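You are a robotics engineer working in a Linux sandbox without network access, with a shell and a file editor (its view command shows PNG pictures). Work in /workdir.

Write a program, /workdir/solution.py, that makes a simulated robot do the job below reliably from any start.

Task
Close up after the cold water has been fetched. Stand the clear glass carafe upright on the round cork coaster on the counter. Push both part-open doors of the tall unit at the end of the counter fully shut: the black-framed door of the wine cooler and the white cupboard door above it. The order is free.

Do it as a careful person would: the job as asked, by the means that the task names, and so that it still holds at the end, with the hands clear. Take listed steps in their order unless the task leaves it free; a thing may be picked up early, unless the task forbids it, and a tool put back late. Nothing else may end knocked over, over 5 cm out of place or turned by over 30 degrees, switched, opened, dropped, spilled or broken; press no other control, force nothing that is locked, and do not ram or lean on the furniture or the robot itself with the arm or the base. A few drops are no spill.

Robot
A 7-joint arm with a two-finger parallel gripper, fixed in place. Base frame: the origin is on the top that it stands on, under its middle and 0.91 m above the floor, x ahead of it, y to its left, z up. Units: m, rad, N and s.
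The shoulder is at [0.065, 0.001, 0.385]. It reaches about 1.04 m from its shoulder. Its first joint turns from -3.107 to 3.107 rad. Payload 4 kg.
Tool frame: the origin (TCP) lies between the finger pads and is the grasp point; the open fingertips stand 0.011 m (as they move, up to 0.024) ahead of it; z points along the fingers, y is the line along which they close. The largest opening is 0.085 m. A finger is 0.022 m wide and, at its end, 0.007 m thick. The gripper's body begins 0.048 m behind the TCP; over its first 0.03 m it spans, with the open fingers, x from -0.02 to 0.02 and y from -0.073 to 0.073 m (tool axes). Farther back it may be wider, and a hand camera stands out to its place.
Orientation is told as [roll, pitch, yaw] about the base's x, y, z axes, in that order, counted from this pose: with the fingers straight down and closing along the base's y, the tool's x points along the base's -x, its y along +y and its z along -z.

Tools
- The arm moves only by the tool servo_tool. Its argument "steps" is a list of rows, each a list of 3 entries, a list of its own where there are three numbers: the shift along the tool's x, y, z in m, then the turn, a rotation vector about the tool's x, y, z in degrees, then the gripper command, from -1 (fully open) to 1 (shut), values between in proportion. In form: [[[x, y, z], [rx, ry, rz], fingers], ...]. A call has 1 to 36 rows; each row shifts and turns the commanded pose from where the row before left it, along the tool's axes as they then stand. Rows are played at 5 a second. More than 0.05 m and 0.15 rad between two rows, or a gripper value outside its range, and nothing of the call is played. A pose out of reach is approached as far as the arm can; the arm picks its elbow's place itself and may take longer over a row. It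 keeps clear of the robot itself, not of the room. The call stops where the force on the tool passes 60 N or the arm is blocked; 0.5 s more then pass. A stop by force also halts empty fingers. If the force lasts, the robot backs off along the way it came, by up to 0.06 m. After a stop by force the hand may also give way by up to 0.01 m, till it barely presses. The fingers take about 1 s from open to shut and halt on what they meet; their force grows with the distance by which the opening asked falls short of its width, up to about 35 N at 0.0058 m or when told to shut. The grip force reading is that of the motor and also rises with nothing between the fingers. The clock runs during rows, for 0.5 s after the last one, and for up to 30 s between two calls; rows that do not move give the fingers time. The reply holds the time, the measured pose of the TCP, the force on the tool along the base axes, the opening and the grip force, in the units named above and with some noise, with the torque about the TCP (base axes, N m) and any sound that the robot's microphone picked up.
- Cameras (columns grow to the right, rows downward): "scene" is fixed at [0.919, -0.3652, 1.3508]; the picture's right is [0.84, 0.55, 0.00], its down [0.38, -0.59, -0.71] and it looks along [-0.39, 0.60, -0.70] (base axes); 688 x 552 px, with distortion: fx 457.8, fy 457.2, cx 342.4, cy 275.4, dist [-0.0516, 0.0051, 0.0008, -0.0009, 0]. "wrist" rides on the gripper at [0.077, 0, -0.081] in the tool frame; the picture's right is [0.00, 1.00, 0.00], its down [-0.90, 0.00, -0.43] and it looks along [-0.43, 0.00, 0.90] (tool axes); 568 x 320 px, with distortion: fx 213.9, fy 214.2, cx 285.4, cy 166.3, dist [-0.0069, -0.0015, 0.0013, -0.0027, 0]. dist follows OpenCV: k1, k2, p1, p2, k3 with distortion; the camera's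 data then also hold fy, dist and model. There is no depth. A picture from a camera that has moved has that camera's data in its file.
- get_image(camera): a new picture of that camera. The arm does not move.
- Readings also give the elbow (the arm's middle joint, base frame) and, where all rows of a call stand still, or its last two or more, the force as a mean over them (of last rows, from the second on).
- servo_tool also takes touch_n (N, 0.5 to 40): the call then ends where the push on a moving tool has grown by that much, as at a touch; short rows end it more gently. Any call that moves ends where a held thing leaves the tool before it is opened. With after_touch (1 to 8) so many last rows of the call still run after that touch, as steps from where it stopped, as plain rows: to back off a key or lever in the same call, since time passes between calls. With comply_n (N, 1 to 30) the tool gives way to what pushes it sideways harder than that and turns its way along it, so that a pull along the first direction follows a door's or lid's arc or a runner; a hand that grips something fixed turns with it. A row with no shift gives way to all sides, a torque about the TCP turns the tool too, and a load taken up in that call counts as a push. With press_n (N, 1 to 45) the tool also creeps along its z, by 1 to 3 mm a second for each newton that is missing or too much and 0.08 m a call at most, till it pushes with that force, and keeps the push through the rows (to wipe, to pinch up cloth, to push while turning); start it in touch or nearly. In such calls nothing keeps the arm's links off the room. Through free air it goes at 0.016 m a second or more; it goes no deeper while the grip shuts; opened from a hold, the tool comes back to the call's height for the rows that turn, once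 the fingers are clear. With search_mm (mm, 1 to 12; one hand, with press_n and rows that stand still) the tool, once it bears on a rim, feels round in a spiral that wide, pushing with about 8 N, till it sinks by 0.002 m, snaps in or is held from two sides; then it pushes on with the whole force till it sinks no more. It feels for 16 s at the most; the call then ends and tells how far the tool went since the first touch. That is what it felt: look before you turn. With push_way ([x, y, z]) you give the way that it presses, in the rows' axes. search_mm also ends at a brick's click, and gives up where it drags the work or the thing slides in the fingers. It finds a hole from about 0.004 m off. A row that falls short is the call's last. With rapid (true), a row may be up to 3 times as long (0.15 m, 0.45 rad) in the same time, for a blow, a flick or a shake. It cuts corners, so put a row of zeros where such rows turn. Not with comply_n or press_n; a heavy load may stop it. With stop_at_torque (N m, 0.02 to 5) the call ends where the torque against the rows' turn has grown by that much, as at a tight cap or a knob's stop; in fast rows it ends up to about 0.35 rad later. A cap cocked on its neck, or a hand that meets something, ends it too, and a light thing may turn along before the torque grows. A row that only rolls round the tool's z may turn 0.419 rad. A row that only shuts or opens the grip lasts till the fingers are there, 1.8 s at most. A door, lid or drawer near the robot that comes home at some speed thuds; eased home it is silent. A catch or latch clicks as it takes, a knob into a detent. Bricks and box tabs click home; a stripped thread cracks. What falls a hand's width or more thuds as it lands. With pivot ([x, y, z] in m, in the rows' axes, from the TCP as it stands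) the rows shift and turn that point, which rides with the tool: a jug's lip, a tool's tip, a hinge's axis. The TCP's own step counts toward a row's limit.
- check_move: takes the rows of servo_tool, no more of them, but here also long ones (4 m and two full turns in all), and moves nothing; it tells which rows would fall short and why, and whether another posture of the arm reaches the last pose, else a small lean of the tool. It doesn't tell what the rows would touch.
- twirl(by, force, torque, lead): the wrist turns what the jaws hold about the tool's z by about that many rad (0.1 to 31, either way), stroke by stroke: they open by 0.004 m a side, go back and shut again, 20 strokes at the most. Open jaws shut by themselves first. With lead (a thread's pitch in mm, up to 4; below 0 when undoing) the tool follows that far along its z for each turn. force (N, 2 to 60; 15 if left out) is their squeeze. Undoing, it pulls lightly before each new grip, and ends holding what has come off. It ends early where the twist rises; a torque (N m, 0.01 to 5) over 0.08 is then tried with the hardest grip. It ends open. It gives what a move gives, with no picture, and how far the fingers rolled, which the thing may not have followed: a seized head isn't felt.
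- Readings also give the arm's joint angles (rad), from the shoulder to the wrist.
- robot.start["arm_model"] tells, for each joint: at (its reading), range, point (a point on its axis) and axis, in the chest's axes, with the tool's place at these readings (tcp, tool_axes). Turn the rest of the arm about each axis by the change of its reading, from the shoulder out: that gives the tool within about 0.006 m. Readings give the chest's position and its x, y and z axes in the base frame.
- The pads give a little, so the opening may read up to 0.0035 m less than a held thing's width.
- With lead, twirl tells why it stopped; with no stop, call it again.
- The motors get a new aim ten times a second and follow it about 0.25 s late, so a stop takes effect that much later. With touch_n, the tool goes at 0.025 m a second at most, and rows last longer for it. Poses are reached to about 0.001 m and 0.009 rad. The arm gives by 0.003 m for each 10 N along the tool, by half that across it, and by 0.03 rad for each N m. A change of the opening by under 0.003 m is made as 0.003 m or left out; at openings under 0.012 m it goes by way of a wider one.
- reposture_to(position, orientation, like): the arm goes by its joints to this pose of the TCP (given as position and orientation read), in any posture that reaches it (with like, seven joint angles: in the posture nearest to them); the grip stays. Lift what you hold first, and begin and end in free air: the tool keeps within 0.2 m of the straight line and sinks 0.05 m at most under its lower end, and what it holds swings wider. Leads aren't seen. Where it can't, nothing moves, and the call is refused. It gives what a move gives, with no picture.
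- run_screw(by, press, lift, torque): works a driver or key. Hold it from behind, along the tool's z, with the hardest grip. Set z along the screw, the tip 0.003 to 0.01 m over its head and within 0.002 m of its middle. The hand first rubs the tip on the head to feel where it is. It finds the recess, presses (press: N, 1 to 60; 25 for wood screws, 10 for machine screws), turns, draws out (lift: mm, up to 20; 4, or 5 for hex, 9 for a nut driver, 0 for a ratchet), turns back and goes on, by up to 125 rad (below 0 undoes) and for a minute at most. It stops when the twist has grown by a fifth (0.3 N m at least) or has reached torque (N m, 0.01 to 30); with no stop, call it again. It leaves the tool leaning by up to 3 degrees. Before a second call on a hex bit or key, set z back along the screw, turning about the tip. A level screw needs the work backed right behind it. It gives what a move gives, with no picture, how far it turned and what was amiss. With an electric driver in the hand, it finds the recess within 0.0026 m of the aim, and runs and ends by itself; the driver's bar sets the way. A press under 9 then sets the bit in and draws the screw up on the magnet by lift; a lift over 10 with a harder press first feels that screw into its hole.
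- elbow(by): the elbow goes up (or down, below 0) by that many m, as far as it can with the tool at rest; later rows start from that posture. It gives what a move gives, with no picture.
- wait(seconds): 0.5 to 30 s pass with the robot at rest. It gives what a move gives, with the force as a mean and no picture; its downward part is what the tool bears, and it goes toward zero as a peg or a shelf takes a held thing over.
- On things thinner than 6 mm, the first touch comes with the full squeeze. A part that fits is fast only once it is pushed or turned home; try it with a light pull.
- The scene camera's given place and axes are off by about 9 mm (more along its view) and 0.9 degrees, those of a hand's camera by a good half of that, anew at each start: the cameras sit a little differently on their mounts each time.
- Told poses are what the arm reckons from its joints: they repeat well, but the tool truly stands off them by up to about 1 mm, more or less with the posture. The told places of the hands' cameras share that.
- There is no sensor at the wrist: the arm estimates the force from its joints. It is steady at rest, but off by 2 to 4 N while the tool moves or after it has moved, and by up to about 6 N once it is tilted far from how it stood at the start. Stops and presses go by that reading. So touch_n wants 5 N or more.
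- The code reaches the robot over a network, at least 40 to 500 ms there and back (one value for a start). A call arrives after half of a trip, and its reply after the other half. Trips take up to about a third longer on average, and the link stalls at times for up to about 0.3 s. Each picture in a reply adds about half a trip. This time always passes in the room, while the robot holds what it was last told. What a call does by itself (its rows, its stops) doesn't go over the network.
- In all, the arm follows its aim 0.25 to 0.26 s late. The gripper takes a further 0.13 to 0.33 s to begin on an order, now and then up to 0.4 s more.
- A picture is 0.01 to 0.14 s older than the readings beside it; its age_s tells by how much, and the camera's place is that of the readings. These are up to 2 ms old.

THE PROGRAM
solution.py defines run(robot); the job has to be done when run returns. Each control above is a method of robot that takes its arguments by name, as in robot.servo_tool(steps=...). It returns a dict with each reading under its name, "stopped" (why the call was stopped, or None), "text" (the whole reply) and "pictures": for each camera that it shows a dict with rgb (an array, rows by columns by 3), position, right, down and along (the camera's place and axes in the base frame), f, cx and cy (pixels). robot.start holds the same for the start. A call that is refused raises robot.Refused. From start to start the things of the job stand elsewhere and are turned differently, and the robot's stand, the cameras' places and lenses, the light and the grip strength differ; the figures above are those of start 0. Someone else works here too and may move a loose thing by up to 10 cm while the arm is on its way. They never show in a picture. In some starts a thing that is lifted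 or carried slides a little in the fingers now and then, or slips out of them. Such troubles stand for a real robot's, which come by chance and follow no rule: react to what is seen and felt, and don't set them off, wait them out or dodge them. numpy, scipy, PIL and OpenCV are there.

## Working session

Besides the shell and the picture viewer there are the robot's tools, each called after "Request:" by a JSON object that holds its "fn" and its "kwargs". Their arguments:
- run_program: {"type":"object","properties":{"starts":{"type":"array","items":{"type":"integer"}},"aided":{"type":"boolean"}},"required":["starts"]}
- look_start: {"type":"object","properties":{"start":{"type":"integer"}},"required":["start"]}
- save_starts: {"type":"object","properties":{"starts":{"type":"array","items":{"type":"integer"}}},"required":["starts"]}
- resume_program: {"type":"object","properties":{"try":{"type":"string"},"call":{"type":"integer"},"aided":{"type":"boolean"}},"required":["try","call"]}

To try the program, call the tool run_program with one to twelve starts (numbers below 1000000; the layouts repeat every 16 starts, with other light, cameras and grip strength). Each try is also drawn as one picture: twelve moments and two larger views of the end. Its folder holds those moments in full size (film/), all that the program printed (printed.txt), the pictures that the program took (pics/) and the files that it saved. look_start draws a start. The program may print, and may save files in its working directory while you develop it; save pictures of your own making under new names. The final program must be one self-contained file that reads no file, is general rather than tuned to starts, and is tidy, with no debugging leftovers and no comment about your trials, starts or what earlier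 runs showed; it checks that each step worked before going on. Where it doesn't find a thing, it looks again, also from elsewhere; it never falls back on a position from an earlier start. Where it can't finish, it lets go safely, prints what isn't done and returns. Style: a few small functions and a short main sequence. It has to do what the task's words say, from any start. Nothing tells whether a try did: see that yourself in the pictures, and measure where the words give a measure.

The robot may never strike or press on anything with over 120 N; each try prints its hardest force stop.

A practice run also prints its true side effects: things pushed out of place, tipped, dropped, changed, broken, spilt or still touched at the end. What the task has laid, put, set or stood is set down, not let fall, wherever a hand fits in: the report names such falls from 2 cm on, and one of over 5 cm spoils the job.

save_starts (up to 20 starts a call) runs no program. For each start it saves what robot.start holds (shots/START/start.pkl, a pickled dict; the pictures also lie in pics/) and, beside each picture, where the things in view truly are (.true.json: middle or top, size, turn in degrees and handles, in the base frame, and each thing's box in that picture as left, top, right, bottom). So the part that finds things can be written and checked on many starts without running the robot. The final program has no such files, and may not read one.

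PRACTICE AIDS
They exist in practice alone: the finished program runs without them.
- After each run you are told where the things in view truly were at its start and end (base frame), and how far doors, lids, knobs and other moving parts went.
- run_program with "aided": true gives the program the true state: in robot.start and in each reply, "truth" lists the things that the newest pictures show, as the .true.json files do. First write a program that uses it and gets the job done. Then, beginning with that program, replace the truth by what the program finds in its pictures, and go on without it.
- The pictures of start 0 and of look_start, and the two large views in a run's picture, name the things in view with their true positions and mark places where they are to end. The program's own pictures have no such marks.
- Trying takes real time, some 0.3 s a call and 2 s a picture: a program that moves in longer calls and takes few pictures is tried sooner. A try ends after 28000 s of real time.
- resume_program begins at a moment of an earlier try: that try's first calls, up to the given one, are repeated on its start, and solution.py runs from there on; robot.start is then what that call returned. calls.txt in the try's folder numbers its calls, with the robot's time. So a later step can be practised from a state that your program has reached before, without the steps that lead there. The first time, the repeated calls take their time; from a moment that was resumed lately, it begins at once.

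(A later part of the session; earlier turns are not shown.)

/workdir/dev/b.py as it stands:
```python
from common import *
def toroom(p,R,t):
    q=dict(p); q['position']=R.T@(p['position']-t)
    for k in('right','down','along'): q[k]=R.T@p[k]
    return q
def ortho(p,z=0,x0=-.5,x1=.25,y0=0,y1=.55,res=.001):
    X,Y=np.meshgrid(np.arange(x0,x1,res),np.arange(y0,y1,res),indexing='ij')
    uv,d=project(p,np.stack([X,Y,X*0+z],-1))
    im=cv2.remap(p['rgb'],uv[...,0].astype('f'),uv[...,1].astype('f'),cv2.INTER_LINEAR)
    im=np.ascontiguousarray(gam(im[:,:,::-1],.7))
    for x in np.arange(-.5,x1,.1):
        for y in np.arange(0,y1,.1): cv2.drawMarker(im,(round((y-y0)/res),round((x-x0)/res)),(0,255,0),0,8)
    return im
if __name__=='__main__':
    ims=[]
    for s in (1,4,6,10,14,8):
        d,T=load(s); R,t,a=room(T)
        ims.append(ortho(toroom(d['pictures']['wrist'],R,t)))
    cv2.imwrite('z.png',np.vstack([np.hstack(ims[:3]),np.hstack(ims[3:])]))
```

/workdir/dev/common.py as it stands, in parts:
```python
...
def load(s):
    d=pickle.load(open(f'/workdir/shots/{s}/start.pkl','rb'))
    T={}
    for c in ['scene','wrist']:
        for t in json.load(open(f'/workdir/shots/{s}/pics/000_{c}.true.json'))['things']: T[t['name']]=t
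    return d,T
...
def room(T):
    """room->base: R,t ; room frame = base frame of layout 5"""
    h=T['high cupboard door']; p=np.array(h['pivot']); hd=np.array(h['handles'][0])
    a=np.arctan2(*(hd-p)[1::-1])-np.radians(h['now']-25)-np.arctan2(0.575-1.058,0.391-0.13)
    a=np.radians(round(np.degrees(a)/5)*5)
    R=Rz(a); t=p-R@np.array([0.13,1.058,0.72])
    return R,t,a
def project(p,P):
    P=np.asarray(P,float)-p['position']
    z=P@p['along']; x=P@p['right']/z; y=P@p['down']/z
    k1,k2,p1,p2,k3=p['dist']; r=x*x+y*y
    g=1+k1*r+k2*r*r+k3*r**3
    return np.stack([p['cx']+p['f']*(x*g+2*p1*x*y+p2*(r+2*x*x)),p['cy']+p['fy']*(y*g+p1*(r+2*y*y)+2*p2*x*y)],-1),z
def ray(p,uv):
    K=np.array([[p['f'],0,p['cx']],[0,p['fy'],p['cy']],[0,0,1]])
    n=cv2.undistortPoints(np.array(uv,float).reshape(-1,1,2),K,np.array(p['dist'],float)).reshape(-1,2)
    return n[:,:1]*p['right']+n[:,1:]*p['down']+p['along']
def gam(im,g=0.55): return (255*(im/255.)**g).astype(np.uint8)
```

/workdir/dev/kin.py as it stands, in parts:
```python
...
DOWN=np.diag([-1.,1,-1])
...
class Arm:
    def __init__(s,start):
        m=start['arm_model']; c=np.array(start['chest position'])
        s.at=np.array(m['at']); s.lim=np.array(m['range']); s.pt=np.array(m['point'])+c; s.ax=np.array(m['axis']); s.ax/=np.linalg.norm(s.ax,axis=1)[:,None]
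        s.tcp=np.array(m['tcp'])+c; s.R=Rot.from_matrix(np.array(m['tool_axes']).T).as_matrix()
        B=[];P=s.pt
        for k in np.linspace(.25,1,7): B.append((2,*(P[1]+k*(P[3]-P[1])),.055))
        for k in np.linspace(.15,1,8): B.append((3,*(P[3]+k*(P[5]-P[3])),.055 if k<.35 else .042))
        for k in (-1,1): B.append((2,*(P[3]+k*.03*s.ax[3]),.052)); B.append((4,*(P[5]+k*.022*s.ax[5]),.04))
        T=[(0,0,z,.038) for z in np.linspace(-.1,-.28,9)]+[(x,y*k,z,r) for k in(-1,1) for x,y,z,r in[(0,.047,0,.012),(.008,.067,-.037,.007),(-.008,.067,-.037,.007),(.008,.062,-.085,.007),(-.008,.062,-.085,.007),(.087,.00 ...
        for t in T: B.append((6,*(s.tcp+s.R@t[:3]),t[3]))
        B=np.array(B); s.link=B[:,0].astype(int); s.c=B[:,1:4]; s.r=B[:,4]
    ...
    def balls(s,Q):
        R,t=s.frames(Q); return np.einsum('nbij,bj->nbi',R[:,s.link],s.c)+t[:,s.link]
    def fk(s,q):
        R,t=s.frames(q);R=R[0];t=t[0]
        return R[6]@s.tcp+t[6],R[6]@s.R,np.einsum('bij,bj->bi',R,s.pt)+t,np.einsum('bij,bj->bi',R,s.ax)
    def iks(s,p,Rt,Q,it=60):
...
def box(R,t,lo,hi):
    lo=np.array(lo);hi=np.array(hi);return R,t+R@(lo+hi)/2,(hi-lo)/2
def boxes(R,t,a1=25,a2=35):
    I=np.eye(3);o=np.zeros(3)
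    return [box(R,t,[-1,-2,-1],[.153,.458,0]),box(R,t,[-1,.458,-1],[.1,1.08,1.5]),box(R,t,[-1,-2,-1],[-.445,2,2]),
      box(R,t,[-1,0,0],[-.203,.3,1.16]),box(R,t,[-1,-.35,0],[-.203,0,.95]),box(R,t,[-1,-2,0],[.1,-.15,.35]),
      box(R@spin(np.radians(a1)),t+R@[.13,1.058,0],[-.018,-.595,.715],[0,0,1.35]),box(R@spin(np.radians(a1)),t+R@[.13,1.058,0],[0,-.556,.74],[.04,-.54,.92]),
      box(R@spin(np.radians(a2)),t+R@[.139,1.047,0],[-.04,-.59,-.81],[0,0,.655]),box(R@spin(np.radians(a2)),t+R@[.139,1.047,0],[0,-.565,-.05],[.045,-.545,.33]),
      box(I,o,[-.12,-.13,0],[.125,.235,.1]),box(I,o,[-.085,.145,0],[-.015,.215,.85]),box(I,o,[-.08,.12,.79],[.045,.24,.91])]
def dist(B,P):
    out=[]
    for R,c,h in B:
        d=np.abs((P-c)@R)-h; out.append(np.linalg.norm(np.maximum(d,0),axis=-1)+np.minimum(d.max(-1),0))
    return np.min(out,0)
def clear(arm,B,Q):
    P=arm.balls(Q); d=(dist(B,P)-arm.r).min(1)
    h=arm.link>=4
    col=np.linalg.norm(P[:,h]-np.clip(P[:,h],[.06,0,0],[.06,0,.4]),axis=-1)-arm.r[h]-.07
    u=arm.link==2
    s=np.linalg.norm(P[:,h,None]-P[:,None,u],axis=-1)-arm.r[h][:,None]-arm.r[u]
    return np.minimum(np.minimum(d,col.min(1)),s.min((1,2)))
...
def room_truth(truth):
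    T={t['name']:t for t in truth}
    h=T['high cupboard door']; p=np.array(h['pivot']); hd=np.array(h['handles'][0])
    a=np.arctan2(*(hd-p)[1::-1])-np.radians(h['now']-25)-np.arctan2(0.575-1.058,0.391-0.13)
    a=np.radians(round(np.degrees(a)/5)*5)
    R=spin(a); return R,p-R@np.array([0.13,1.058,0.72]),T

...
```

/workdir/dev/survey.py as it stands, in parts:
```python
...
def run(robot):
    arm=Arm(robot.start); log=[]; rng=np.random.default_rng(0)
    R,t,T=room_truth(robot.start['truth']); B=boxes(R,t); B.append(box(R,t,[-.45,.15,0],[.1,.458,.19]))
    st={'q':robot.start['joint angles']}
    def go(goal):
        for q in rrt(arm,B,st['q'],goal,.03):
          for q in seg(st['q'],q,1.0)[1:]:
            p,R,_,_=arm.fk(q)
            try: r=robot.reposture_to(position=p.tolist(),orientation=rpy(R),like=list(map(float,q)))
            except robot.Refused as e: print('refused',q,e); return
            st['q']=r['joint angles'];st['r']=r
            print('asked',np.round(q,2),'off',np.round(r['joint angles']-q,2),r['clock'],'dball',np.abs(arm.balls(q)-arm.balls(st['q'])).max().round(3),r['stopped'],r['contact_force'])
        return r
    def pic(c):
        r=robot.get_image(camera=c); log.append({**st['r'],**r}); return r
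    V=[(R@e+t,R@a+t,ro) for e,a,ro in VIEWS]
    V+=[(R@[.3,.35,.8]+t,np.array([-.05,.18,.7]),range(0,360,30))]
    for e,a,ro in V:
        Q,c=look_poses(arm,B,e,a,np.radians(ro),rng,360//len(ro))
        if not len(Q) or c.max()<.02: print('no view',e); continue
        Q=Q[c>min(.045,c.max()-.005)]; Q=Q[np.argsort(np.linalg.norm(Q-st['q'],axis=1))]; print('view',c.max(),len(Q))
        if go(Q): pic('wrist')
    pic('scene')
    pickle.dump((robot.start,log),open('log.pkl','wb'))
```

View /workdir/dev/z.png

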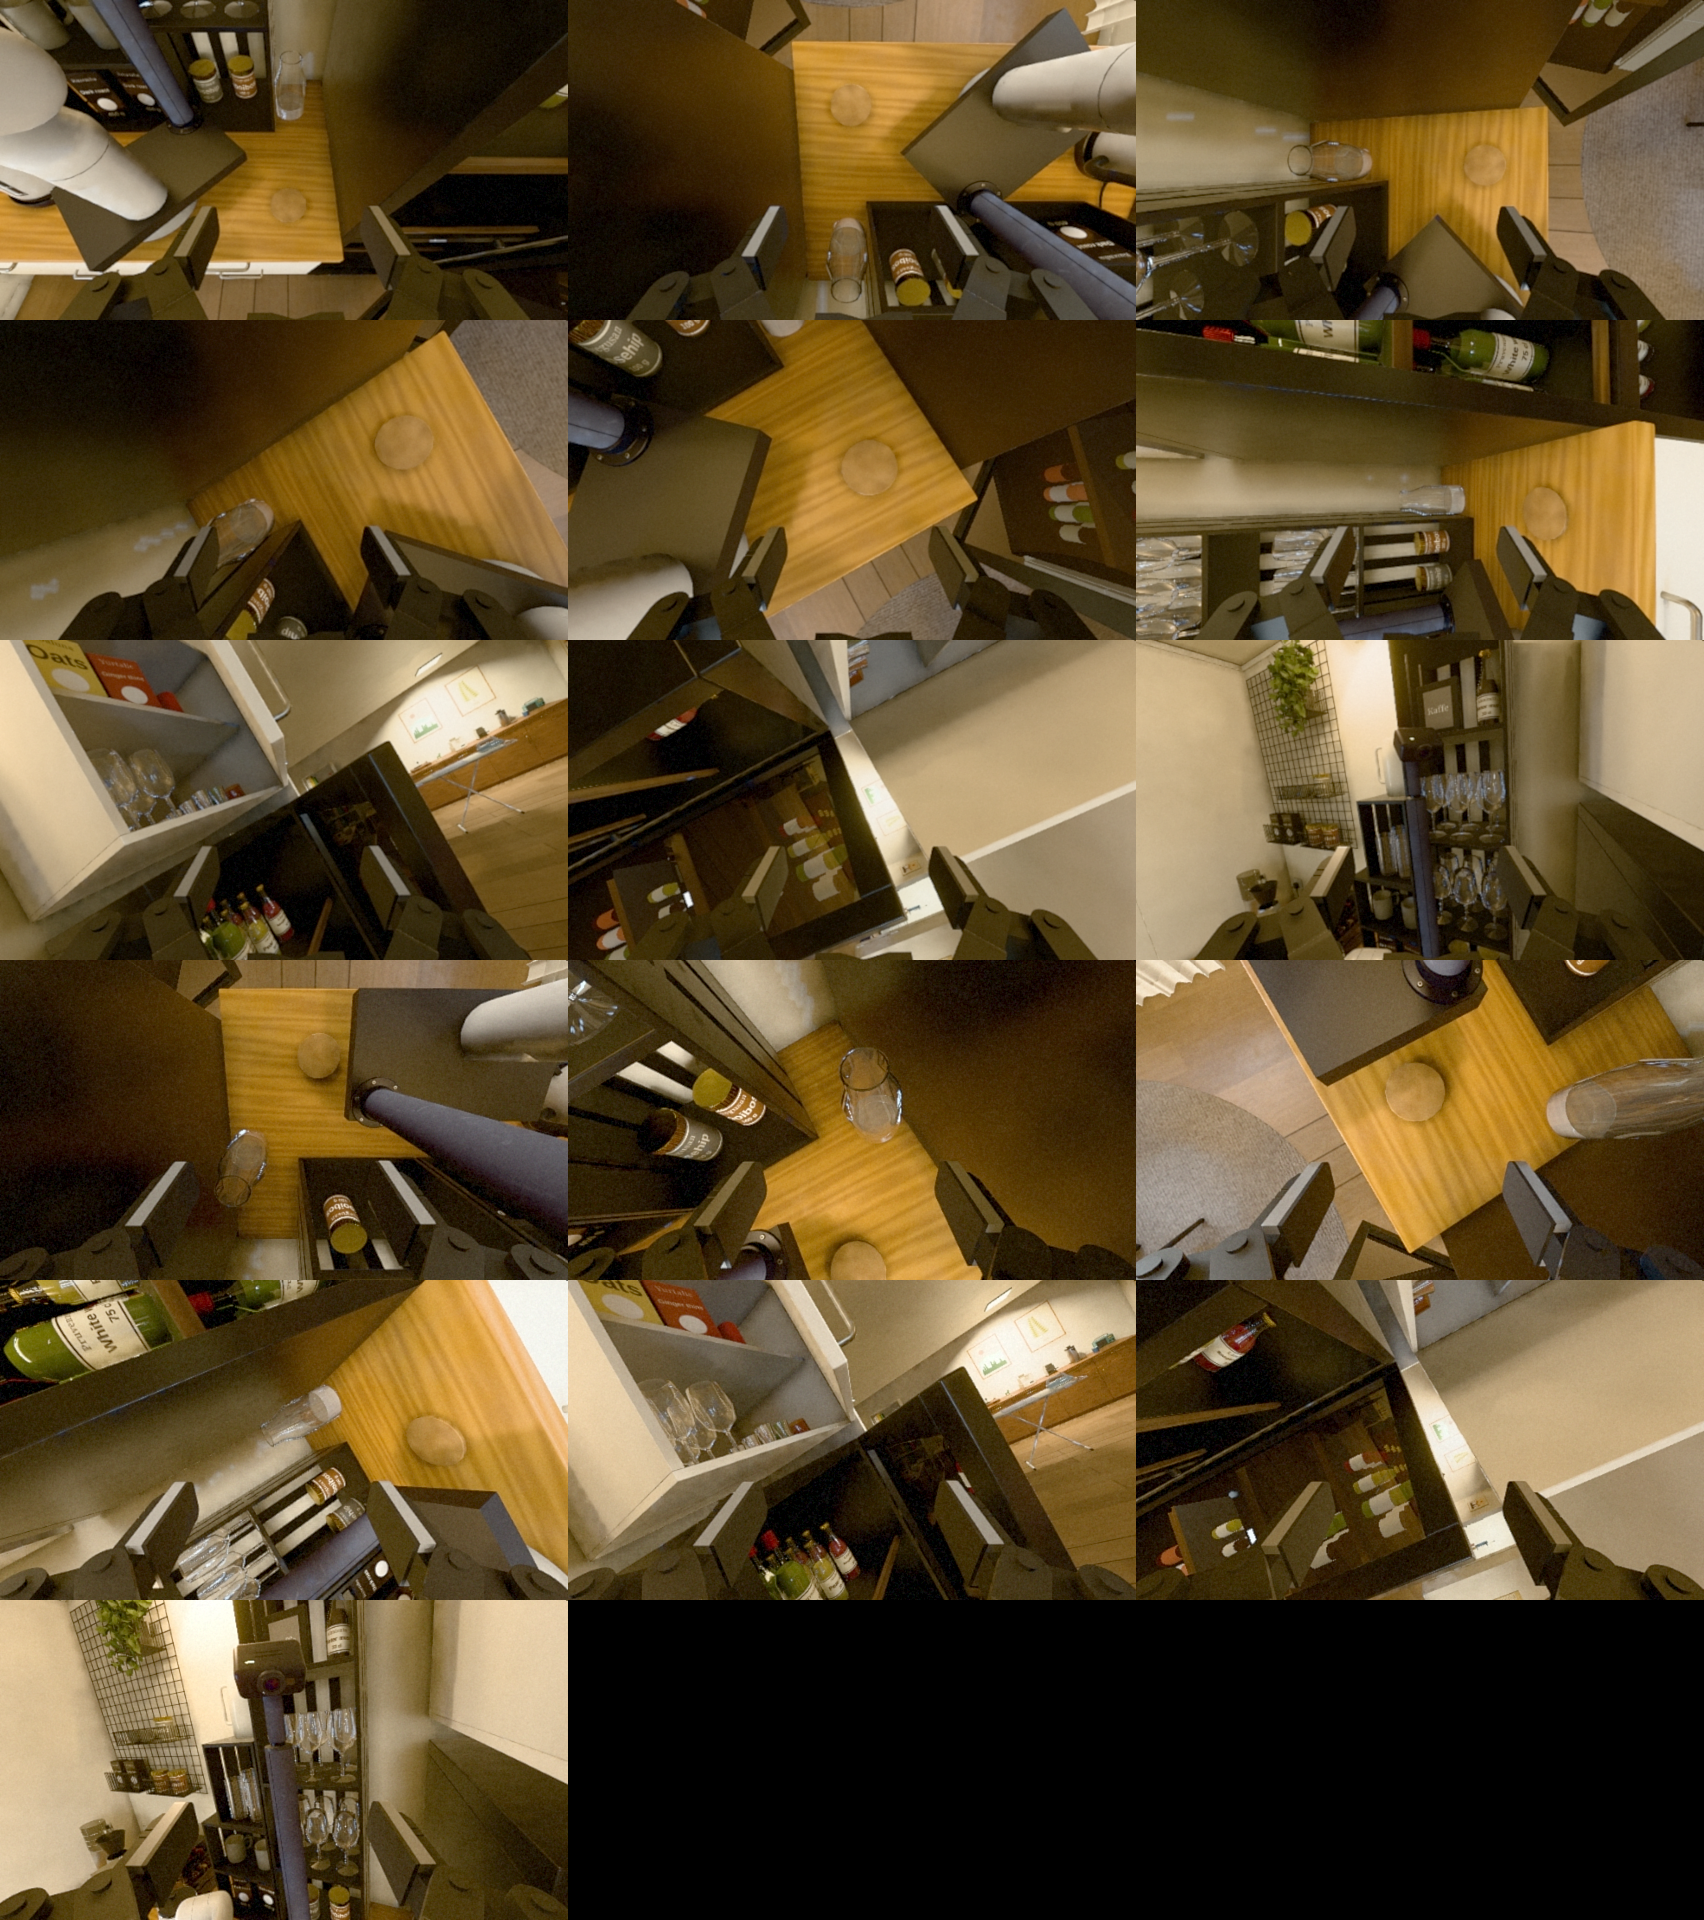

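```bash
cd /workdir/dev; cat > g.py <<'E'
from common import *; from kin import *
from b import toroom
from scipy.optimize import least_squares
from scipy.ndimage import map_coordinates
import itertools
def fix(p,x):
    q=dict(p); C=np.c_[p['right'],p['down'],p['along']]; q['position']=p['position']+C@x[:3]
    q['right'],q['down'],q['along']=(C@Rot.from_rotvec(x[3:6]).as_matrix()).T; return q
def sift_cal(P):
    sift=cv2.SIFT_create(contrastThreshold=.015); m=np.full((320,568),255,np.uint8); m[190:]=0; m[190:270,225:345]=255
    F=[sift.detectAndCompute(gam(cv2.cvtColor(p['rgb'],cv2.COLOR_RGB2GRAY),.7),m) for p in P]; M=[]
    for i,j in itertools.combinations(range(len(P)),2):
        g=[a for a,b in cv2.BFMatcher().knnMatch(F[i][1],F[j][1],k=2) if a.distance<.8*b.distance]
        if g: M.append((i,j,np.array([F[i][0][a.queryIdx].pt for a in g])-.25,np.array([F[j][0][a.trainIdx].pt for a in g])-.25))
    def res(x):
        Q=[fix(p,x) for p in P];o=[]
        for i,j,u,v in M:
            a=ray(Q[i],u);b=ray(Q[j],v);t=Q[j]['position']-Q[i]['position']
            o.append(214*(np.cross(a,b)@t)/np.sqrt((np.cross(t,a)**2+np.cross(t,b)**2).sum(1)))
        return np.r_[np.concatenate(o),x/[.004,.004,.004,.01,.01,.01]*.3]
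    x=np.zeros(6)
    for f in(3,1,.5): r=least_squares(res,x,loss='cauchy',f_scale=f,x_scale=.01);x=r.x
    return x,(np.abs(r.fun)<1).sum(),np.sqrt(np.diag(np.linalg.inv(r.jac.T@r.jac)))*.4
if __name__=='__main__':
    out={}
    for s in (2,5,6,7,12):
        st,log=pickle.load(open(f'../runs/003_start{s}/log.pkl','rb'))
        P=[st['pictures']['wrist']]+[r['pictures']['wrist'] for r in log if 'wrist' in r['pictures']]
        x,n,sd=sift_cal(P); print(s,(x*1000).round(1),n,(sd*1000).round(1))
        x2,n,sd=sift_cal(P[1:4]); print('  ',(x2*1000).round(1),n,(sd*1000).round(1))
        out[s]=(P,x,room_truth(st['truth']))
    pickle.dump(out,open('cal.pkl','wb'))
E
python3 g.py
```

```text
2 [ -1.5   0.7 -10.7   6.2   2.9  -4.9] 496 [0.1 0.1 0.4 0.4 0.3 0.8]
   [  0.1  -1.3 -41.    2.4   0.6 -13.5] 133 [0.  0.  8.7 0.8 0.3 8.5]
5 [ -2.5   3.3   3.3 -13.    9.7   2.1] 108 [0.2 0.2 0.6 0.5 0.5 1. ]
   [ -1.7  27.1  -0.4  37.8   6.1 -17. ] 49 [0.2 0.4 5.  0.8 0.7 2.5]
6 [ 0.9  1.7 -1.1 -2.1  8.8 -6.7] 618 [0.  0.1 0.5 0.2 0.2 0.9]
   [ 0.  -1.  -1.7 -6.7 10.  -1.4] 204 [0.  0.  5.2 0.2 0.4 6.6]
7 [ 0.6  6.3  0.6  0.3  4.  -1.3] 431 [0.  0.3 0.4 0.6 0.2 0.8]
   [ -0.1  -1.3   0.6 -16.2   6.4 -47.8] 106 [0.  0.  5.3 0.5 0.4 3.9]
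12 [  2.7   5.7  73.3   0.7 -49.6  52. ] 18 [0.6 0.5 0.7 2.5 1.1 1.4]
   [-9.1  3.6 54.4 29.5 -2.8 68.5] 12 [1.2 0.8 1.  2.9 2.  2.6]
```

```bash
cd /workdir/dev; cat > h.py <<'E'
from g import *
D=pickle.load(open('cal.pkl','rb')); D.pop(12)
G0=dict(side=.458,front=.153,thick=.03,cx=-.203,cy=.30,wall=-.445,px0=-.10,px1=.12,py1=.22,pz=.1,pzb=.08,rim=.026,rimz=.186,cr=.045,ufront=.1)
def line(a,b,inside,n=None):
    a,b=np.array(a,float),np.array(b,float);P=np.linspace(a,b,n or 20);return P,np.tile(inside,(len(P),1)),np.tile((b-a)/np.linalg.norm(b-a),(len(P),1))
def ring(c,r,z,n=30):
    a=np.arange(n)*2*np.pi/n;u=np.c_[np.cos(a),np.sin(a),0*a];return np.r_[c[:2],z]+r*u,u,np.cross([0,0,1],u)
def model(g,R,t,T,eye):
    e=R.T@(eye-t);L={}
    L['side']=line([-.43,g['side'],0],[.08,g['side'],0],[0,-1,0],30)
    z=-g['thick'] if e[0]>.153 else 0
    L['front']=line([g['front'],.15,z],[g['front'],.44,z],[-1,0,0])
    L['cx']=line([g['cx'],.1,0],[g['cx'],.29,0],[1,0,0])
    if e[1]>.32:L['cy']=line([-.43,g['cy'],0],[-.21,g['cy'],0],[0,1,0])
    L['wall']=line([g['wall'],.32,0],[g['wall'],.44,0],[1,0,0],8)
    L={k:(P@R.T+t,N@R.T,U@R.T) for k,(P,N,U) in L.items()}
    z=g['pzb'] if eye[1]>.22 else g['pz']; L['py1']=line([-.08,g['py1'],z],[.11,g['py1'],z],[0,1,0])
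    z=g['pzb'] if eye[0]>.12 else g['pz']; L['px1']=line([g['px1'],-.11,z],[g['px1'],.21,z],[1,0,0])
    z=g['pzb'] if eye[0]<-.1 else g['pz']; L['px0']=line([g['px0'],-.11,z],[g['px0'],.21,z],[-1,0,0])
    L['rim']=ring(T['soda carafe']['centre'],g['rim'],g['rimz'])
    L['co']=ring(T['cork coaster']['centre'],g['cr'],.007)
    return L
def measure(p,name,P,N,U,W):
    uv,z=project(p,P); tn=project(p,P+1e-4*U)[0]-uv; n=np.c_[tn[:,1],-tn[:,0]];n/=np.linalg.norm(n,axis=1)[:,None]; n*=np.sign(((project(p,P+1e-4*N)[0]-uv)*n).sum(1))[:,None]
    im=p['rgb'].astype('f'); ch=im[...,0]-im[...,2]
    if name=='rim': ch=im[...,:2].mean(2)
    if name=='co': ch=-im[...,2]-im[...,1]*.5
    ch=cv2.GaussianBlur(ch,(0,0),.8); s=np.arange(-W,W+.01,.1)
    f=lambda o:map_coordinates(ch,(uv[:,None]+(s+o)[:,None]*n[:,None]).transpose(2,0,1)[::-1],order=3)
    d=f(1)-f(-1) if name!='rim' else f(2)+f(-2)-2*f(0)
    k=d.argmax(1); ok=(d.max(1)>8)&(k>0)&(k<len(s)-1)&(z>.5*np.linalg.norm(P-p['position'],axis=1))&(uv[:,0]>8)&(uv[:,0]<560)&(uv[:,1]>8)&((uv[:,1]<190)|((abs(uv[:,0]-285)<55)&(uv[:,1]<290)))
    return ok,(uv+s[k,None]*n)[ok],n[ok]
keys=list(G0);S=list(D); x=np.r_[list(G0.values()),np.zeros(6*len(S))];x0=x.copy()
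for s in S: D[s][2][2].update(load(s)[1])
for W in (8,5,3,2):
    obs=[];g=dict(zip(keys,x))
    for i,s in enumerate(S):
        for p in D[s][0][:7]:
            q=fix(p,x[len(keys)+6*i:]); obs.append((i,s,p,{k:measure(q,k,*v,W) for k,v in model(g,*D[s][2],p['position']).items()}))
    def res(x,rep=None):
        g=dict(zip(keys,x));o=[]
        for i,s,p,M in obs:
            q=fix(p,x[len(keys)+6*i:]);L=model(g,*D[s][2],p['position'])
            for k,(ok,uv,n) in M.items():
                o.append(((project(q,L[k][0][ok])[0]-uv)*n).sum(1))
                if rep is not None: rep.setdefault(k,[]).extend(o[-1])
        return np.r_[np.concatenate(o),(x-x0)*20]
    x=least_squares(res,x,loss='cauchy',f_scale=W/6,x_scale=.01,max_nfev=15).x
print({k:round(float(v),4) for k,v in zip(keys,x)}); print((x[len(keys):].reshape(-1,6)*1000).round(1))
rep={};res(x,rep);print({k:(len(v),round(float(np.median(np.abs(v))),2)) for k,v in rep.items()})
pickle.dump({s:([fix(p,x[len(keys)+6*i:]) for p in D[s][0]],x[len(keys)+6*i:][:6],D[s][2]) for i,s in enumerate(S)},open('cal2.pkl','wb'))
E
time python3 h.py
```

```text
{'side': 0.457, 'front': 0.1493, 'thick': 0.0368, 'cx': -0.2066, 'cy': 0.299, 'wall': -0.4446, 'px0': -0.0894, 'px1': 0.1207, 'py1': 0.216, 'pz': 0.1009, 'pzb': 0.0685, 'rim': 0.0263, 'rimz': 0.1865, 'cr': 0.0436, 'ufront': 0.1}
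[[ -4.1   0.4  -9.8   7.6   8.4   0.8]
 [  3.5   2.3  12.3 -17.1  -3.6   3.4]
 [  2.1   1.5  -0.9  -2.7   6.1  -4.2]
 [  1.    4.4  -1.   -4.5   4.6  -5.3]]
{'side': (487, 0.38), 'front': (332, 0.19), 'cx': (311, 0.17), 'wall': (59, 0.26), 'py1': (136, 0.15), 'px1': (126, 0.21), 'px0': (50, 0.31), 'rim': (389, 0.28), 'co': (530, 0.44), 'cy': (193, 0.53)}
real	1m6.918s
user	1m10.849s
sys	0m0.459s
```

```bash
cd /workdir/dev; cat > i.py <<'E'
from g import *
D=pickle.load(open('cal2.pkl','rb'));ims=[]
for s,k in((2,6),(5,4),(6,6),(7,6)):
    p=D[s][0][k];c=np.array(D[s][2][2]['soda carafe']['centre']);c[2]=0
    w=np.cross(c-p['position'],[0,0,1]);w/=np.linalg.norm(w)
    W,Z=np.meshgrid(np.arange(-.07,.07,.0004),np.arange(.21,-.03,-.0004))
    uv,_=project(p,c+W[...,None]*w+Z[...,None]*[0,0,1])
    im=np.ascontiguousarray(gam(cv2.remap(p['rgb'],uv[...,0].astype('f'),uv[...,1].astype('f'),cv2.INTER_CUBIC)[:,:,::-1],.7))
    for z in np.arange(0,.21,.02):
        for y in (-.06,0,.06): cv2.drawMarker(im,(round((y+.07)/.0004),round((.21-z)/.0004)),(0,255,0),0,6)
    ims.append(im)
cv2.imwrite('z.png',np.hstack(ims))
def hand(w):
    dz=np.sqrt(.0575**2-(.037-(.0854-w)/2)**2)-.044
    return np.array([(0,0,z,.038) for z in np.linspace(-.1,-.28,9)]+[(0,0,-.31,.055)]+[(x,y*k,z,r) for k in(-1,1) for x,y,z,r in[(0,w/2+.004,dz,.012),(.008,w/2+.0255,-.039+dz,.006),(-.008,w/2+.0255,-.039+dz,.006),(.008,.062,-.087+dz,.007),(-.008,.062,-.087+dz,.007),(.087,.005,-.092,.016),(.056,.032,-.155,.017),(-.044,.009,-.09,.008),(-.044,.009,-.112,.008)]])
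B=boxes(np.eye(3),np.zeros(3))[:5]
A=np.array(list(itertools.product(range(0,360,3),range(-90,91,2),(0,-5,5,-10,10))))
Rs=Rot.from_euler('ZXY',A[:,[0,2,1]],degrees=True).as_matrix()@DOWN
for c in ([-.292,.345],[-.251,.356],[-.264,.381],[-.29,.40],[-.176,.41],[-.152,.265],[-.35,.345],[-.35,.41]):
  for w in (.07,):
    H=hand(w);d=(dist(B,np.r_[c,.175]+H[:,:3]@Rs.transpose(0,2,1))-H[:,3]).min(1)
    print(c,w,[(A[m][d[m].argmax()].tolist(),round(d[m].max(),4).item()) for r in(0,5,10) for m in [abs(A[:,2])==r]])
E
python3 i.py
```

```text
[-0.292, 0.345] 0.07 [([240, -10, 0], 0.0065), ([240, -12, -5], 0.0066), ([240, -4, 10], 0.0064)]
[-0.251, 0.356] 0.07 [([306, -2, 0], 0.0084), ([234, -6, -5], 0.0092), ([234, -10, -10], 0.0086)]
[-0.264, 0.381] 0.07 [([357, 90, 0], 0.0123), ([177, -84, -5], 0.0121), ([150, -20, 10], 0.0145)]
[-0.29, 0.4] 0.07 [([51, -4, 0], 0.0084), ([327, 46, -5], 0.0091), ([324, 48, -10], 0.0113)]
[-0.176, 0.41] 0.07 [([108, -36, 0], 0.0209), ([105, -38, 5], 0.0227), ([279, 42, -10], 0.0247)]
[-0.152, 0.265] 0.07 [([180, -24, 0], 0.0368), ([180, -24, -5], 0.0368), ([180, -24, -10], 0.0368)]
[-0.35, 0.345] 0.07 [([240, -10, 0], 0.0065), ([240, -12, -5], 0.0066), ([300, -4, -10], 0.0064)]
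[-0.35, 0.41] 0.07 [([57, -8, 0], 0.0063), ([60, -4, 5], 0.007), ([57, -2, 10], 0.007)]
```

View /workdir/dev/z.png

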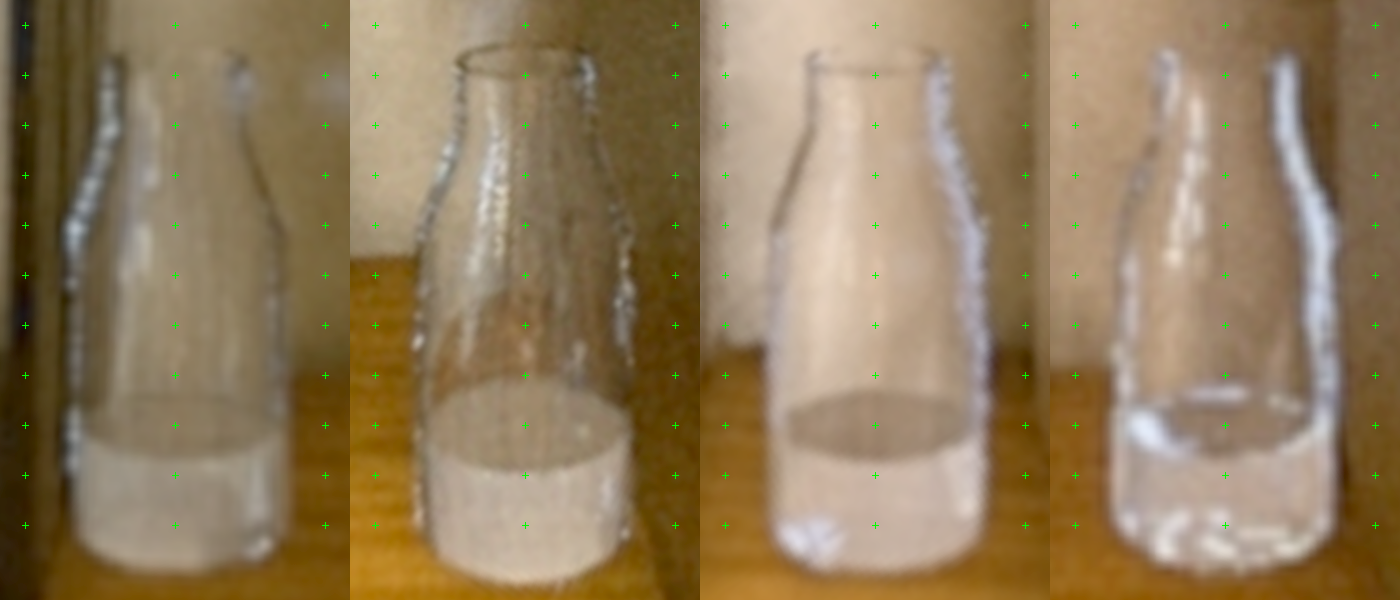

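```bash
cd /workdir/dev; python3 - <<'E'
s=open('kin.py').read()
s=s.replace("[-.12,-.13,0],[.125,.235,.1]","[-.09,-.13,0],[.121,.216,.101]").replace(".458",".457").replace("[-.203,.3,","[-.206,.299,")
s=s.replace("(0,.047,0,.012),(.008,.067,-.037,.007),(-.008,.067,-.037,.007),(.008,.062,-.085,.007),(-.008,.062,-.085,.007)","(0,.039,0.005,.012),(.008,.0605,-.033,.006),(-.008,.0605,-.033,.006),(.008,.062,-.082,.007),(-.008,.062,-.082,.007)")
open('kin.py','w').write(s)
E
cat > j.py <<'E'
from g import *
import time
rng=np.random.default_rng(0)
def swivel(arm,q):
    p,R,P,A=arm.fk(q); u=P[5]-P[1];u/=np.linalg.norm(u); e=P[3]-P[1]; e-=u*(e@u); up=np.array([0,0,1])-u*u[2]
    return round(np.degrees(np.arctan2(np.cross(up,e)@u,up@e)))
A=np.array(list(itertools.product(range(0,360,3),range(-90,91,2),(0,))))
for s,cc in [(s,None) for s in range(16)]+[(5,(-.292,.345)),(12,(-.292,.345)),(5,(-.29,.4)),(12,(-.29,.4)),(6,(-.292,.345)),(6,(-.29,.4)),(7,(-.292,.345))]:
    d,T=load(s);R,t,a=room(T);arm=Arm(d);B=boxes(R,t);c=np.r_[T['soda carafe']['centre'][:2],.178]
    if cc:c=R@np.r_[cc,.178]+t
    Rs=R@Rot.from_euler('ZXY',A[:,[0,2,1]],degrees=True).as_matrix()@DOWN
    H=(arm.c[arm.link==6]-arm.tcp)@arm.R; dh=(dist(B,c+H@Rs.transpose(0,2,1))-arm.r[arm.link==6]).min(1)
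    k=rng.choice(np.flatnonzero(dh>min(.02,dh.max()*.5)),3000)
    Q,e=arm.iks(c,Rs[k],rng.uniform(*arm.lim.T,(3000,7)),30); ok=(e<1e-3)&((Q>arm.lim[:,0]+.1)&(Q<arm.lim[:,1]-.1)).all(1);Q=Q[ok];k=k[ok]
    cl=clear(arm,B,Q); ca=(dist(B,arm.balls(Q))-arm.r)[:,arm.link<6].min(1); sc=np.minimum(cl,ca/2);i=sc.argmax()
    print(s,round(np.degrees(a)),(R.T@(c-t))[:2].round(3),'hand %.3f best %.3f arm %.3f'%(dh.max(),cl[i],ca[i]),(sc>sc.max()*.6).sum(),A[k[i]][:2],Q[i].round(1),swivel(arm,Q[i]))
E
time python3 j.py
```

```text
0 -45 [-0.031  0.296] hand 0.093 best 0.074 arm 0.165 97 [186 -90] [ 2.9 -1.4  2.8  2.  -0.5  1.3 -0.2] 22
1 225 [-0.158  0.313] hand 0.047 best 0.038 arm 0.077 241 [186 -26] [-1.6  0.8 -1.   2.3  0.5  0.4 -2.1] 39
2 -45 [-0.292  0.345] hand 0.006 best 0.006 arm 0.014 56 [240  -8] [ 1.   0.8 -0.8  1.8 -2.6 -0.9  1.3] 35
3 -45 [-0.251  0.356] hand 0.009 best 0.007 arm 0.016 92 [231  -6] [ 1.1  0.7 -0.6  1.8  0.4  0.7 -1.8] 23
4 225 [-0.082  0.405] hand 0.038 best 0.031 arm 0.096 45 [102 -20] [-1.4  0.6 -0.9  2.4  1.7  0.4  1.6] 27
5 0 [-0.176  0.41 ] hand 0.021 best 0.017 arm 0.034 73 [114 -22] [ 1.4  0.9 -1.1  2.1  1.6  0.8  1.6] 47
6 225 [-0.264  0.381] hand 0.013 best 0.013 arm 0.055 106 [174 -86] [ 1.2 -1.8  2.1  2.2 -0.   0.4 -1. ] 81
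7 -45 [-0.29  0.4 ] hand 0.009 best 0.008 arm 0.015 36 [129  -6] [ 1.2  0.7 -0.6  1.9 -2.5 -0.6 -0.7] 20
8 -45 [-0.141  0.238] hand 0.049 best 0.044 arm 0.134 70 [ 6 72] [ 0.1  1.2 -0.3  2.4  2.  -0.8  0.3] 17
9 -45 [0.01  0.269] hand 0.094 best 0.082 arm 0.170 76 [18 84] [ 2.7 -1.4  2.5  1.9 -0.1  1.3  2.5] 44
10 225 [-0.094  0.25 ] hand 0.098 best 0.073 arm 0.152 50 [ 3 64] [ 1.  -1.1  2.5  2.3 -0.1  0.7  2.5] 37
11 0 [-0.118  0.282] hand 0.034 best 0.029 arm 0.057 82 [243 -12] [ 1.3  0.8 -1.   2.1 -2.5 -0.8  1.6] 36
12 0 [-0.14   0.307] hand 0.021 best 0.017 arm 0.033 29 [255 -10] [-1.9 -0.9  1.9  2.1  0.9  1.  -1.8] 51
13 -45 [-0.167  0.381] hand 0.029 best 0.028 arm 0.059 106 [330  90] [ 0.3  1.6 -0.1  2.4 -1.7  1.5 -2.3] 14
14 225 [-0.152  0.265] hand 0.040 best 0.038 arm 0.134 213 [ 0 58] [-1.9  1.1 -0.8  2.4 -0.4  0.4  2.5] 40
15 -45 [-0.144  0.329] hand 0.053 best 0.046 arm 0.092 130 [177 -30] [ 0.3  0.7 -0.8  2.4 -0.4  0.1 -1.4] 28
5 0 [-0.292  0.345] hand 0.007 best 0.004 arm 0.007 6 [240  -6] [ 1.7  1.1 -1.3  1.6  1.   1.2 -2.1] 63
12 0 [-0.292  0.345] hand 0.007 best -0.006 arm -0.006 0 [237 -10] [ 1.7  1.  -1.1  1.7  0.8  1.  -2.1] 49
5 0 [-0.29  0.4 ] hand 0.009 best 0.008 arm 0.022 310 [330  46] [-1.9 -1.3  1.8  2.3  2.4  0.8 -1.4] 69
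12 0 [-0.29  0.4 ] hand 0.009 best 0.005 arm 0.005 1 [330  38] [-1.6 -0.8  2.3  2.3  2.6  0.5 -2. ] 35
6 225 [-0.292  0.345] hand 0.007 best 0.007 arm 0.014 58 [300  -8] [-0.6  0.8 -0.8  1.8  0.6  1.  -0.7] 33
6 225 [-0.29  0.4 ] hand 0.009 best 0.007 arm 0.014 91 [129  -6] [ 2.2 -0.9  2.   2.   1.1  0.9  2.2] 47
7 -45 [-0.292  0.345] hand 0.007 best 0.007 arm 0.015 36 [240  -8] [-2.  -0.7  2.5  1.9  0.4  0.7 -1.7] 22
real	0m28.266s
user	0m27.461s
sys	0m0.887s
```

Request:
{"fn": "save_starts", "kwargs": {"starts": [16,17,18,19,20,21,22,23,24,25,26,27,28,29,30,31,32,33,34,35]}}

```text
shots/16: start.pkl, pics/000_scene.true.json, pics/000_wrist.true.json
shots/17: start.pkl, pics/000_scene.true.json, pics/000_wrist.true.json
shots/18: start.pkl, pics/000_scene.true.json, pics/000_wrist.true.json
shots/19: start.pkl, pics/000_scene.true.json, pics/000_wrist.true.json
shots/20: start.pkl, pics/000_scene.true.json, pics/000_wrist.true.json
shots/21: start.pkl, pics/000_scene.true.json, pics/000_wrist.true.json
shots/22: start.pkl, pics/000_scene.true.json, pics/000_wrist.true.json
shots/23: start.pkl, pics/000_scene.true.json, pics/000_wrist.true.json
shots/24: start.pkl, pics/000_scene.true.json, pics/000_wrist.true.json
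shots/25: start.pkl, pics/000_scene.true.json, pics/000_wrist.true.json
shots/26: start.pkl, pics/000_scene.true.json, pics/000_wrist.true.json
shots/27: start.pkl, pics/000_scene.true.json, pics/000_wrist.true.json
shots/28: start.pkl, pics/000_scene.true.json, pics/000_wrist.true.json
shots/29: start.pkl, pics/000_scene.true.json, pics/000_wrist.true.json
shots/30: start.pkl, pics/000_scene.true.json, pics/000_wrist.true.json
shots/31: start.pkl, pics/000_scene.true.json, pics/000_wrist.true.json
shots/32: start.pkl, pics/000_scene.true.json, pics/000_wrist.true.json
shots/33: start.pkl, pics/000_scene.true.json, pics/000_wrist.true.json
shots/34: start.pkl, pics/000_scene.true.json, pics/000_wrist.true.json
shots/35: start.pkl, pics/000_scene.true.json, pics/000_wrist.true.json
```

Request:
{"fn": "save_starts", "kwargs": {"starts": [36,37,38,39,40,41,42,43,44,45,46,47,48,49,50,51,52,53,54,55]}}

```text
shots/36: start.pkl, pics/000_scene.true.json, pics/000_wrist.true.json
shots/37: start.pkl, pics/000_scene.true.json, pics/000_wrist.true.json
shots/38: start.pkl, pics/000_scene.true.json, pics/000_wrist.true.json
shots/39: start.pkl, pics/000_scene.true.json, pics/000_wrist.true.json
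shots/40: start.pkl, pics/000_scene.true.json, pics/000_wrist.true.json
shots/41: start.pkl, pics/000_scene.true.json, pics/000_wrist.true.json
shots/42: start.pkl, pics/000_scene.true.json, pics/000_wrist.true.json
shots/43: start.pkl, pics/000_scene.true.json, pics/000_wrist.true.json
shots/44: start.pkl, pics/000_scene.true.json, pics/000_wrist.true.json
shots/45: start.pkl, pics/000_scene.true.json, pics/000_wrist.true.json
shots/46: start.pkl, pics/000_scene.true.json, pics/000_wrist.true.json
shots/47: start.pkl, pics/000_scene.true.json, pics/000_wrist.true.json
shots/48: start.pkl, pics/000_scene.true.json, pics/000_wrist.true.json
shots/49: start.pkl, pics/000_scene.true.json, pics/000_wrist.true.json
shots/50: start.pkl, pics/000_scene.true.json, pics/000_wrist.true.json
shots/51: start.pkl, pics/000_scene.true.json, pics/000_wrist.true.json
shots/52: start.pkl, pics/000_scene.true.json, pics/000_wrist.true.json
shots/53: start.pkl, pics/000_scene.true.json, pics/000_wrist.true.json
shots/54: start.pkl, pics/000_scene.true.json, pics/000_wrist.true.json
shots/55: start.pkl, pics/000_scene.true.json, pics/000_wrist.true.json
```

Request:
{"fn": "save_starts", "kwargs": {"starts": [56,57,58,59,60,61,62,63,64,65,66,67,68,69,70,71,72,73,74,75]}}

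```text
shots/56: start.pkl, pics/000_scene.true.json, pics/000_wrist.true.json
shots/57: start.pkl, pics/000_scene.true.json, pics/000_wrist.true.json
shots/58: start.pkl, pics/000_scene.true.json, pics/000_wrist.true.json
shots/59: start.pkl, pics/000_scene.true.json, pics/000_wrist.true.json
shots/60: start.pkl, pics/000_scene.true.json, pics/000_wrist.true.json
shots/61: start.pkl, pics/000_scene.true.json, pics/000_wrist.true.json
shots/62: start.pkl, pics/000_scene.true.json, pics/000_wrist.true.json
shots/63: start.pkl, pics/000_scene.true.json, pics/000_wrist.true.json
shots/64: start.pkl, pics/000_scene.true.json, pics/000_wrist.true.json
shots/65: start.pkl, pics/000_scene.true.json, pics/000_wrist.true.json
shots/66: start.pkl, pics/000_scene.true.json, pics/000_wrist.true.json
shots/67: start.pkl, pics/000_scene.true.json, pics/000_wrist.true.json
shots/68: start.pkl, pics/000_scene.true.json, pics/000_wrist.true.json
shots/69: start.pkl, pics/000_scene.true.json, pics/000_wrist.true.json
shots/70: start.pkl, pics/000_scene.true.json, pics/000_wrist.true.json
shots/71: start.pkl, pics/000_scene.true.json, pics/000_wrist.true.json
shots/72: start.pkl, pics/000_scene.true.json, pics/000_wrist.true.json
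shots/73: start.pkl, pics/000_scene.true.json, pics/000_wrist.true.json
shots/74: start.pkl, pics/000_scene.true.json, pics/000_wrist.true.json
shots/75: start.pkl, pics/000_scene.true.json, pics/000_wrist.true.json
```

Request:
{"fn": "save_starts", "kwargs": {"starts": [76,77,78,79,80,81,82,83,84,85,86,87,88,89,90,91,92,93,94,95]}}

```text
shots/76: start.pkl, pics/000_scene.true.json, pics/000_wrist.true.json
shots/77: start.pkl, pics/000_scene.true.json, pics/000_wrist.true.json
shots/78: start.pkl, pics/000_scene.true.json, pics/000_wrist.true.json
shots/79: start.pkl, pics/000_scene.true.json, pics/000_wrist.true.json
shots/80: start.pkl, pics/000_scene.true.json, pics/000_wrist.true.json
shots/81: start.pkl, pics/000_scene.true.json, pics/000_wrist.true.json
shots/82: start.pkl, pics/000_scene.true.json, pics/000_wrist.true.json
shots/83: start.pkl, pics/000_scene.true.json, pics/000_wrist.true.json
shots/84: start.pkl, pics/000_scene.true.json, pics/000_wrist.true.json
shots/85: start.pkl, pics/000_scene.true.json, pics/000_wrist.true.json
shots/86: start.pkl, pics/000_scene.true.json, pics/000_wrist.true.json
shots/87: start.pkl, pics/000_scene.true.json, pics/000_wrist.true.json
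shots/88: start.pkl, pics/000_scene.true.json, pics/000_wrist.true.json
shots/89: start.pkl, pics/000_scene.true.json, pics/000_wrist.true.json
shots/90: start.pkl, pics/000_scene.true.json, pics/000_wrist.true.json
shots/91: start.pkl, pics/000_scene.true.json, pics/000_wrist.true.json
shots/92: start.pkl, pics/000_scene.true.json, pics/000_wrist.true.json
shots/93: start.pkl, pics/000_scene.true.json, pics/000_wrist.true.json
shots/94: start.pkl, pics/000_scene.true.json, pics/000_wrist.true.json
shots/95: start.pkl, pics/000_scene.true.json, pics/000_wrist.true.json
```

```bash
cd /workdir/dev; python3 - <<'E'
from common import *
rows=[];ims=[]
for s in range(96):
    d,T=load(s); R,t,a=room(T); d0,T0=load(s%16)
    same=all(T[k]['centre']==T0[k]['centre'] for k in('soda carafe','cork coaster','wine cooler door','high cupboard door') if k in T)
    p=d['pictures']['scene']
    rows.append([*(R.T@(p['position']-t)),p['f'],p['rgb'].mean(),same,np.abs(np.subtract(d['joint angles'],d0['joint angles'])).max(),np.linalg.norm(p['position']-d0['pictures']['scene']['position']),d['pictures']['wrist']['f']])
    ims.append(cv2.resize(p['rgb'][:,:,::-1],None,fx=.3,fy=.3,interpolation=cv2.INTER_AREA))
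rows=np.array(rows);print(rows.min(0).round(2),rows.max(0).round(2))
cv2.imwrite('z.png',np.vstack([np.hstack(ims[16+i*8:24+i*8]) for i in range(6)]))
E
```

```text
[  0.51  -0.84   0.77 398.4   49.2    1.     0.     0.   213.9 ] [2.8300e+00 5.3000e-01 1.3600e+00 7.0040e+02 1.0912e+02 1.0000e+00
 1.0000e-02 2.2200e+00 2.1390e+02]
```

View /workdir/dev/z.png

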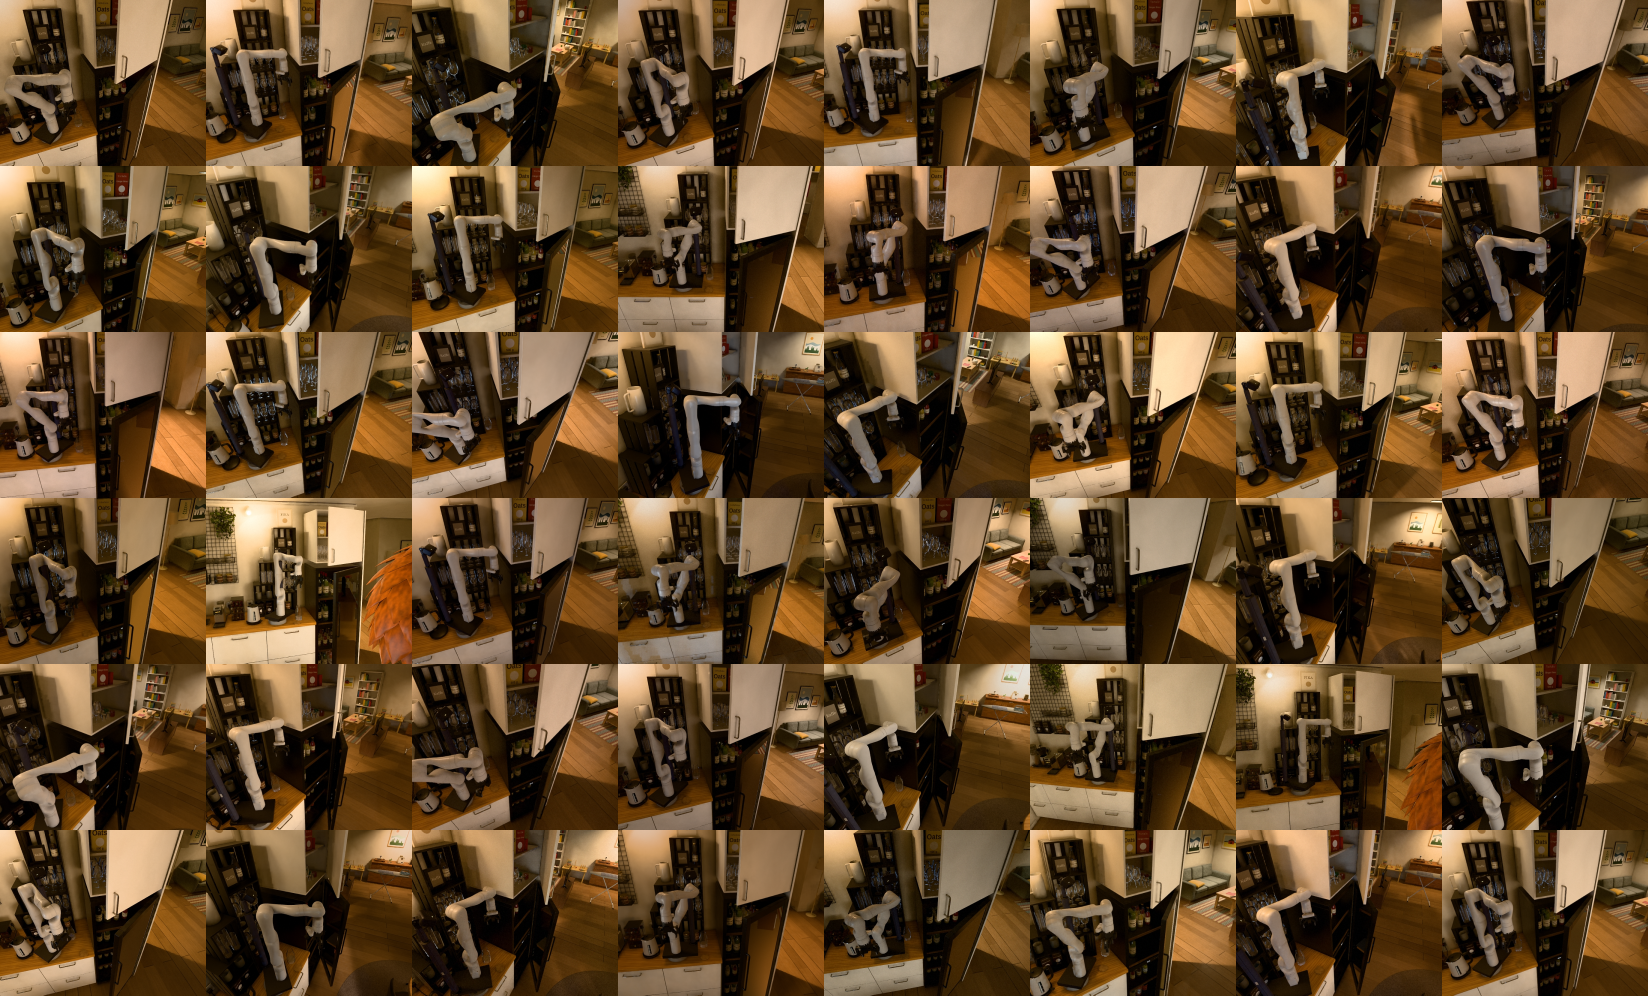

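```bash
cd /workdir/dev; cat > k.py <<'E'
from g import *
D=pickle.load(open('cal2.pkl','rb'))
def wire(p,B,k=1.5):
    im=cv2.resize(gam(p['rgb'][:,:,::-1],.5),None,fx=k,fy=k,interpolation=cv2.INTER_CUBIC)
    for R,c,h in B:
        for a in range(3):
            for s1 in(-1,1):
                for s2 in(-1,1):
                    e=np.zeros((int(h[a]*300)+2,3));e[:,a]=np.linspace(-1,1,len(e));e[:,(a+1)%3]=s1;e[:,(a+2)%3]=s2
                    P=c+(e*h)@R.T; uv,z=project(p,P); ok=z>.45*np.linalg.norm(P-p['position'],axis=1)
                    for u in uv[ok]: cv2.circle(im,(int((u[0]+.5)*k),int((u[1]+.5)*k)),0,(0,255,0),-1)
    return im
ims=[]
for s,k in((2,7),(2,8),(5,0),(5,8),(2,9),(7,0)):
    R,t,_=D[s][2];B=boxes(R,t);B=B[6:]+[box(R,t,[-.445,.46,.72],[.11,1.06,1.33]),box(R,t,[-.445,-1,-.81],[.13,.457,-.04]),box(R,t,[-.445,.457,-.81],[.095,1.05,.652]),box(R,t,[-.445,0,0],[-.206,.299,1.16])]
    ims.append(wire(D[s][0][k],B))
cv2.imwrite('z.png',np.vstack([np.hstack(ims[i:i+2]) for i in(0,2,4)]))
E
python3 k.py
```

```text
Traceback (most recent call last):
  File "/workdir/dev/k.py", line 16, in <module>
    ims.append(wire(D[s][0][k],B))
                    ~~~~~~~^^^
IndexError: list index out of range
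```

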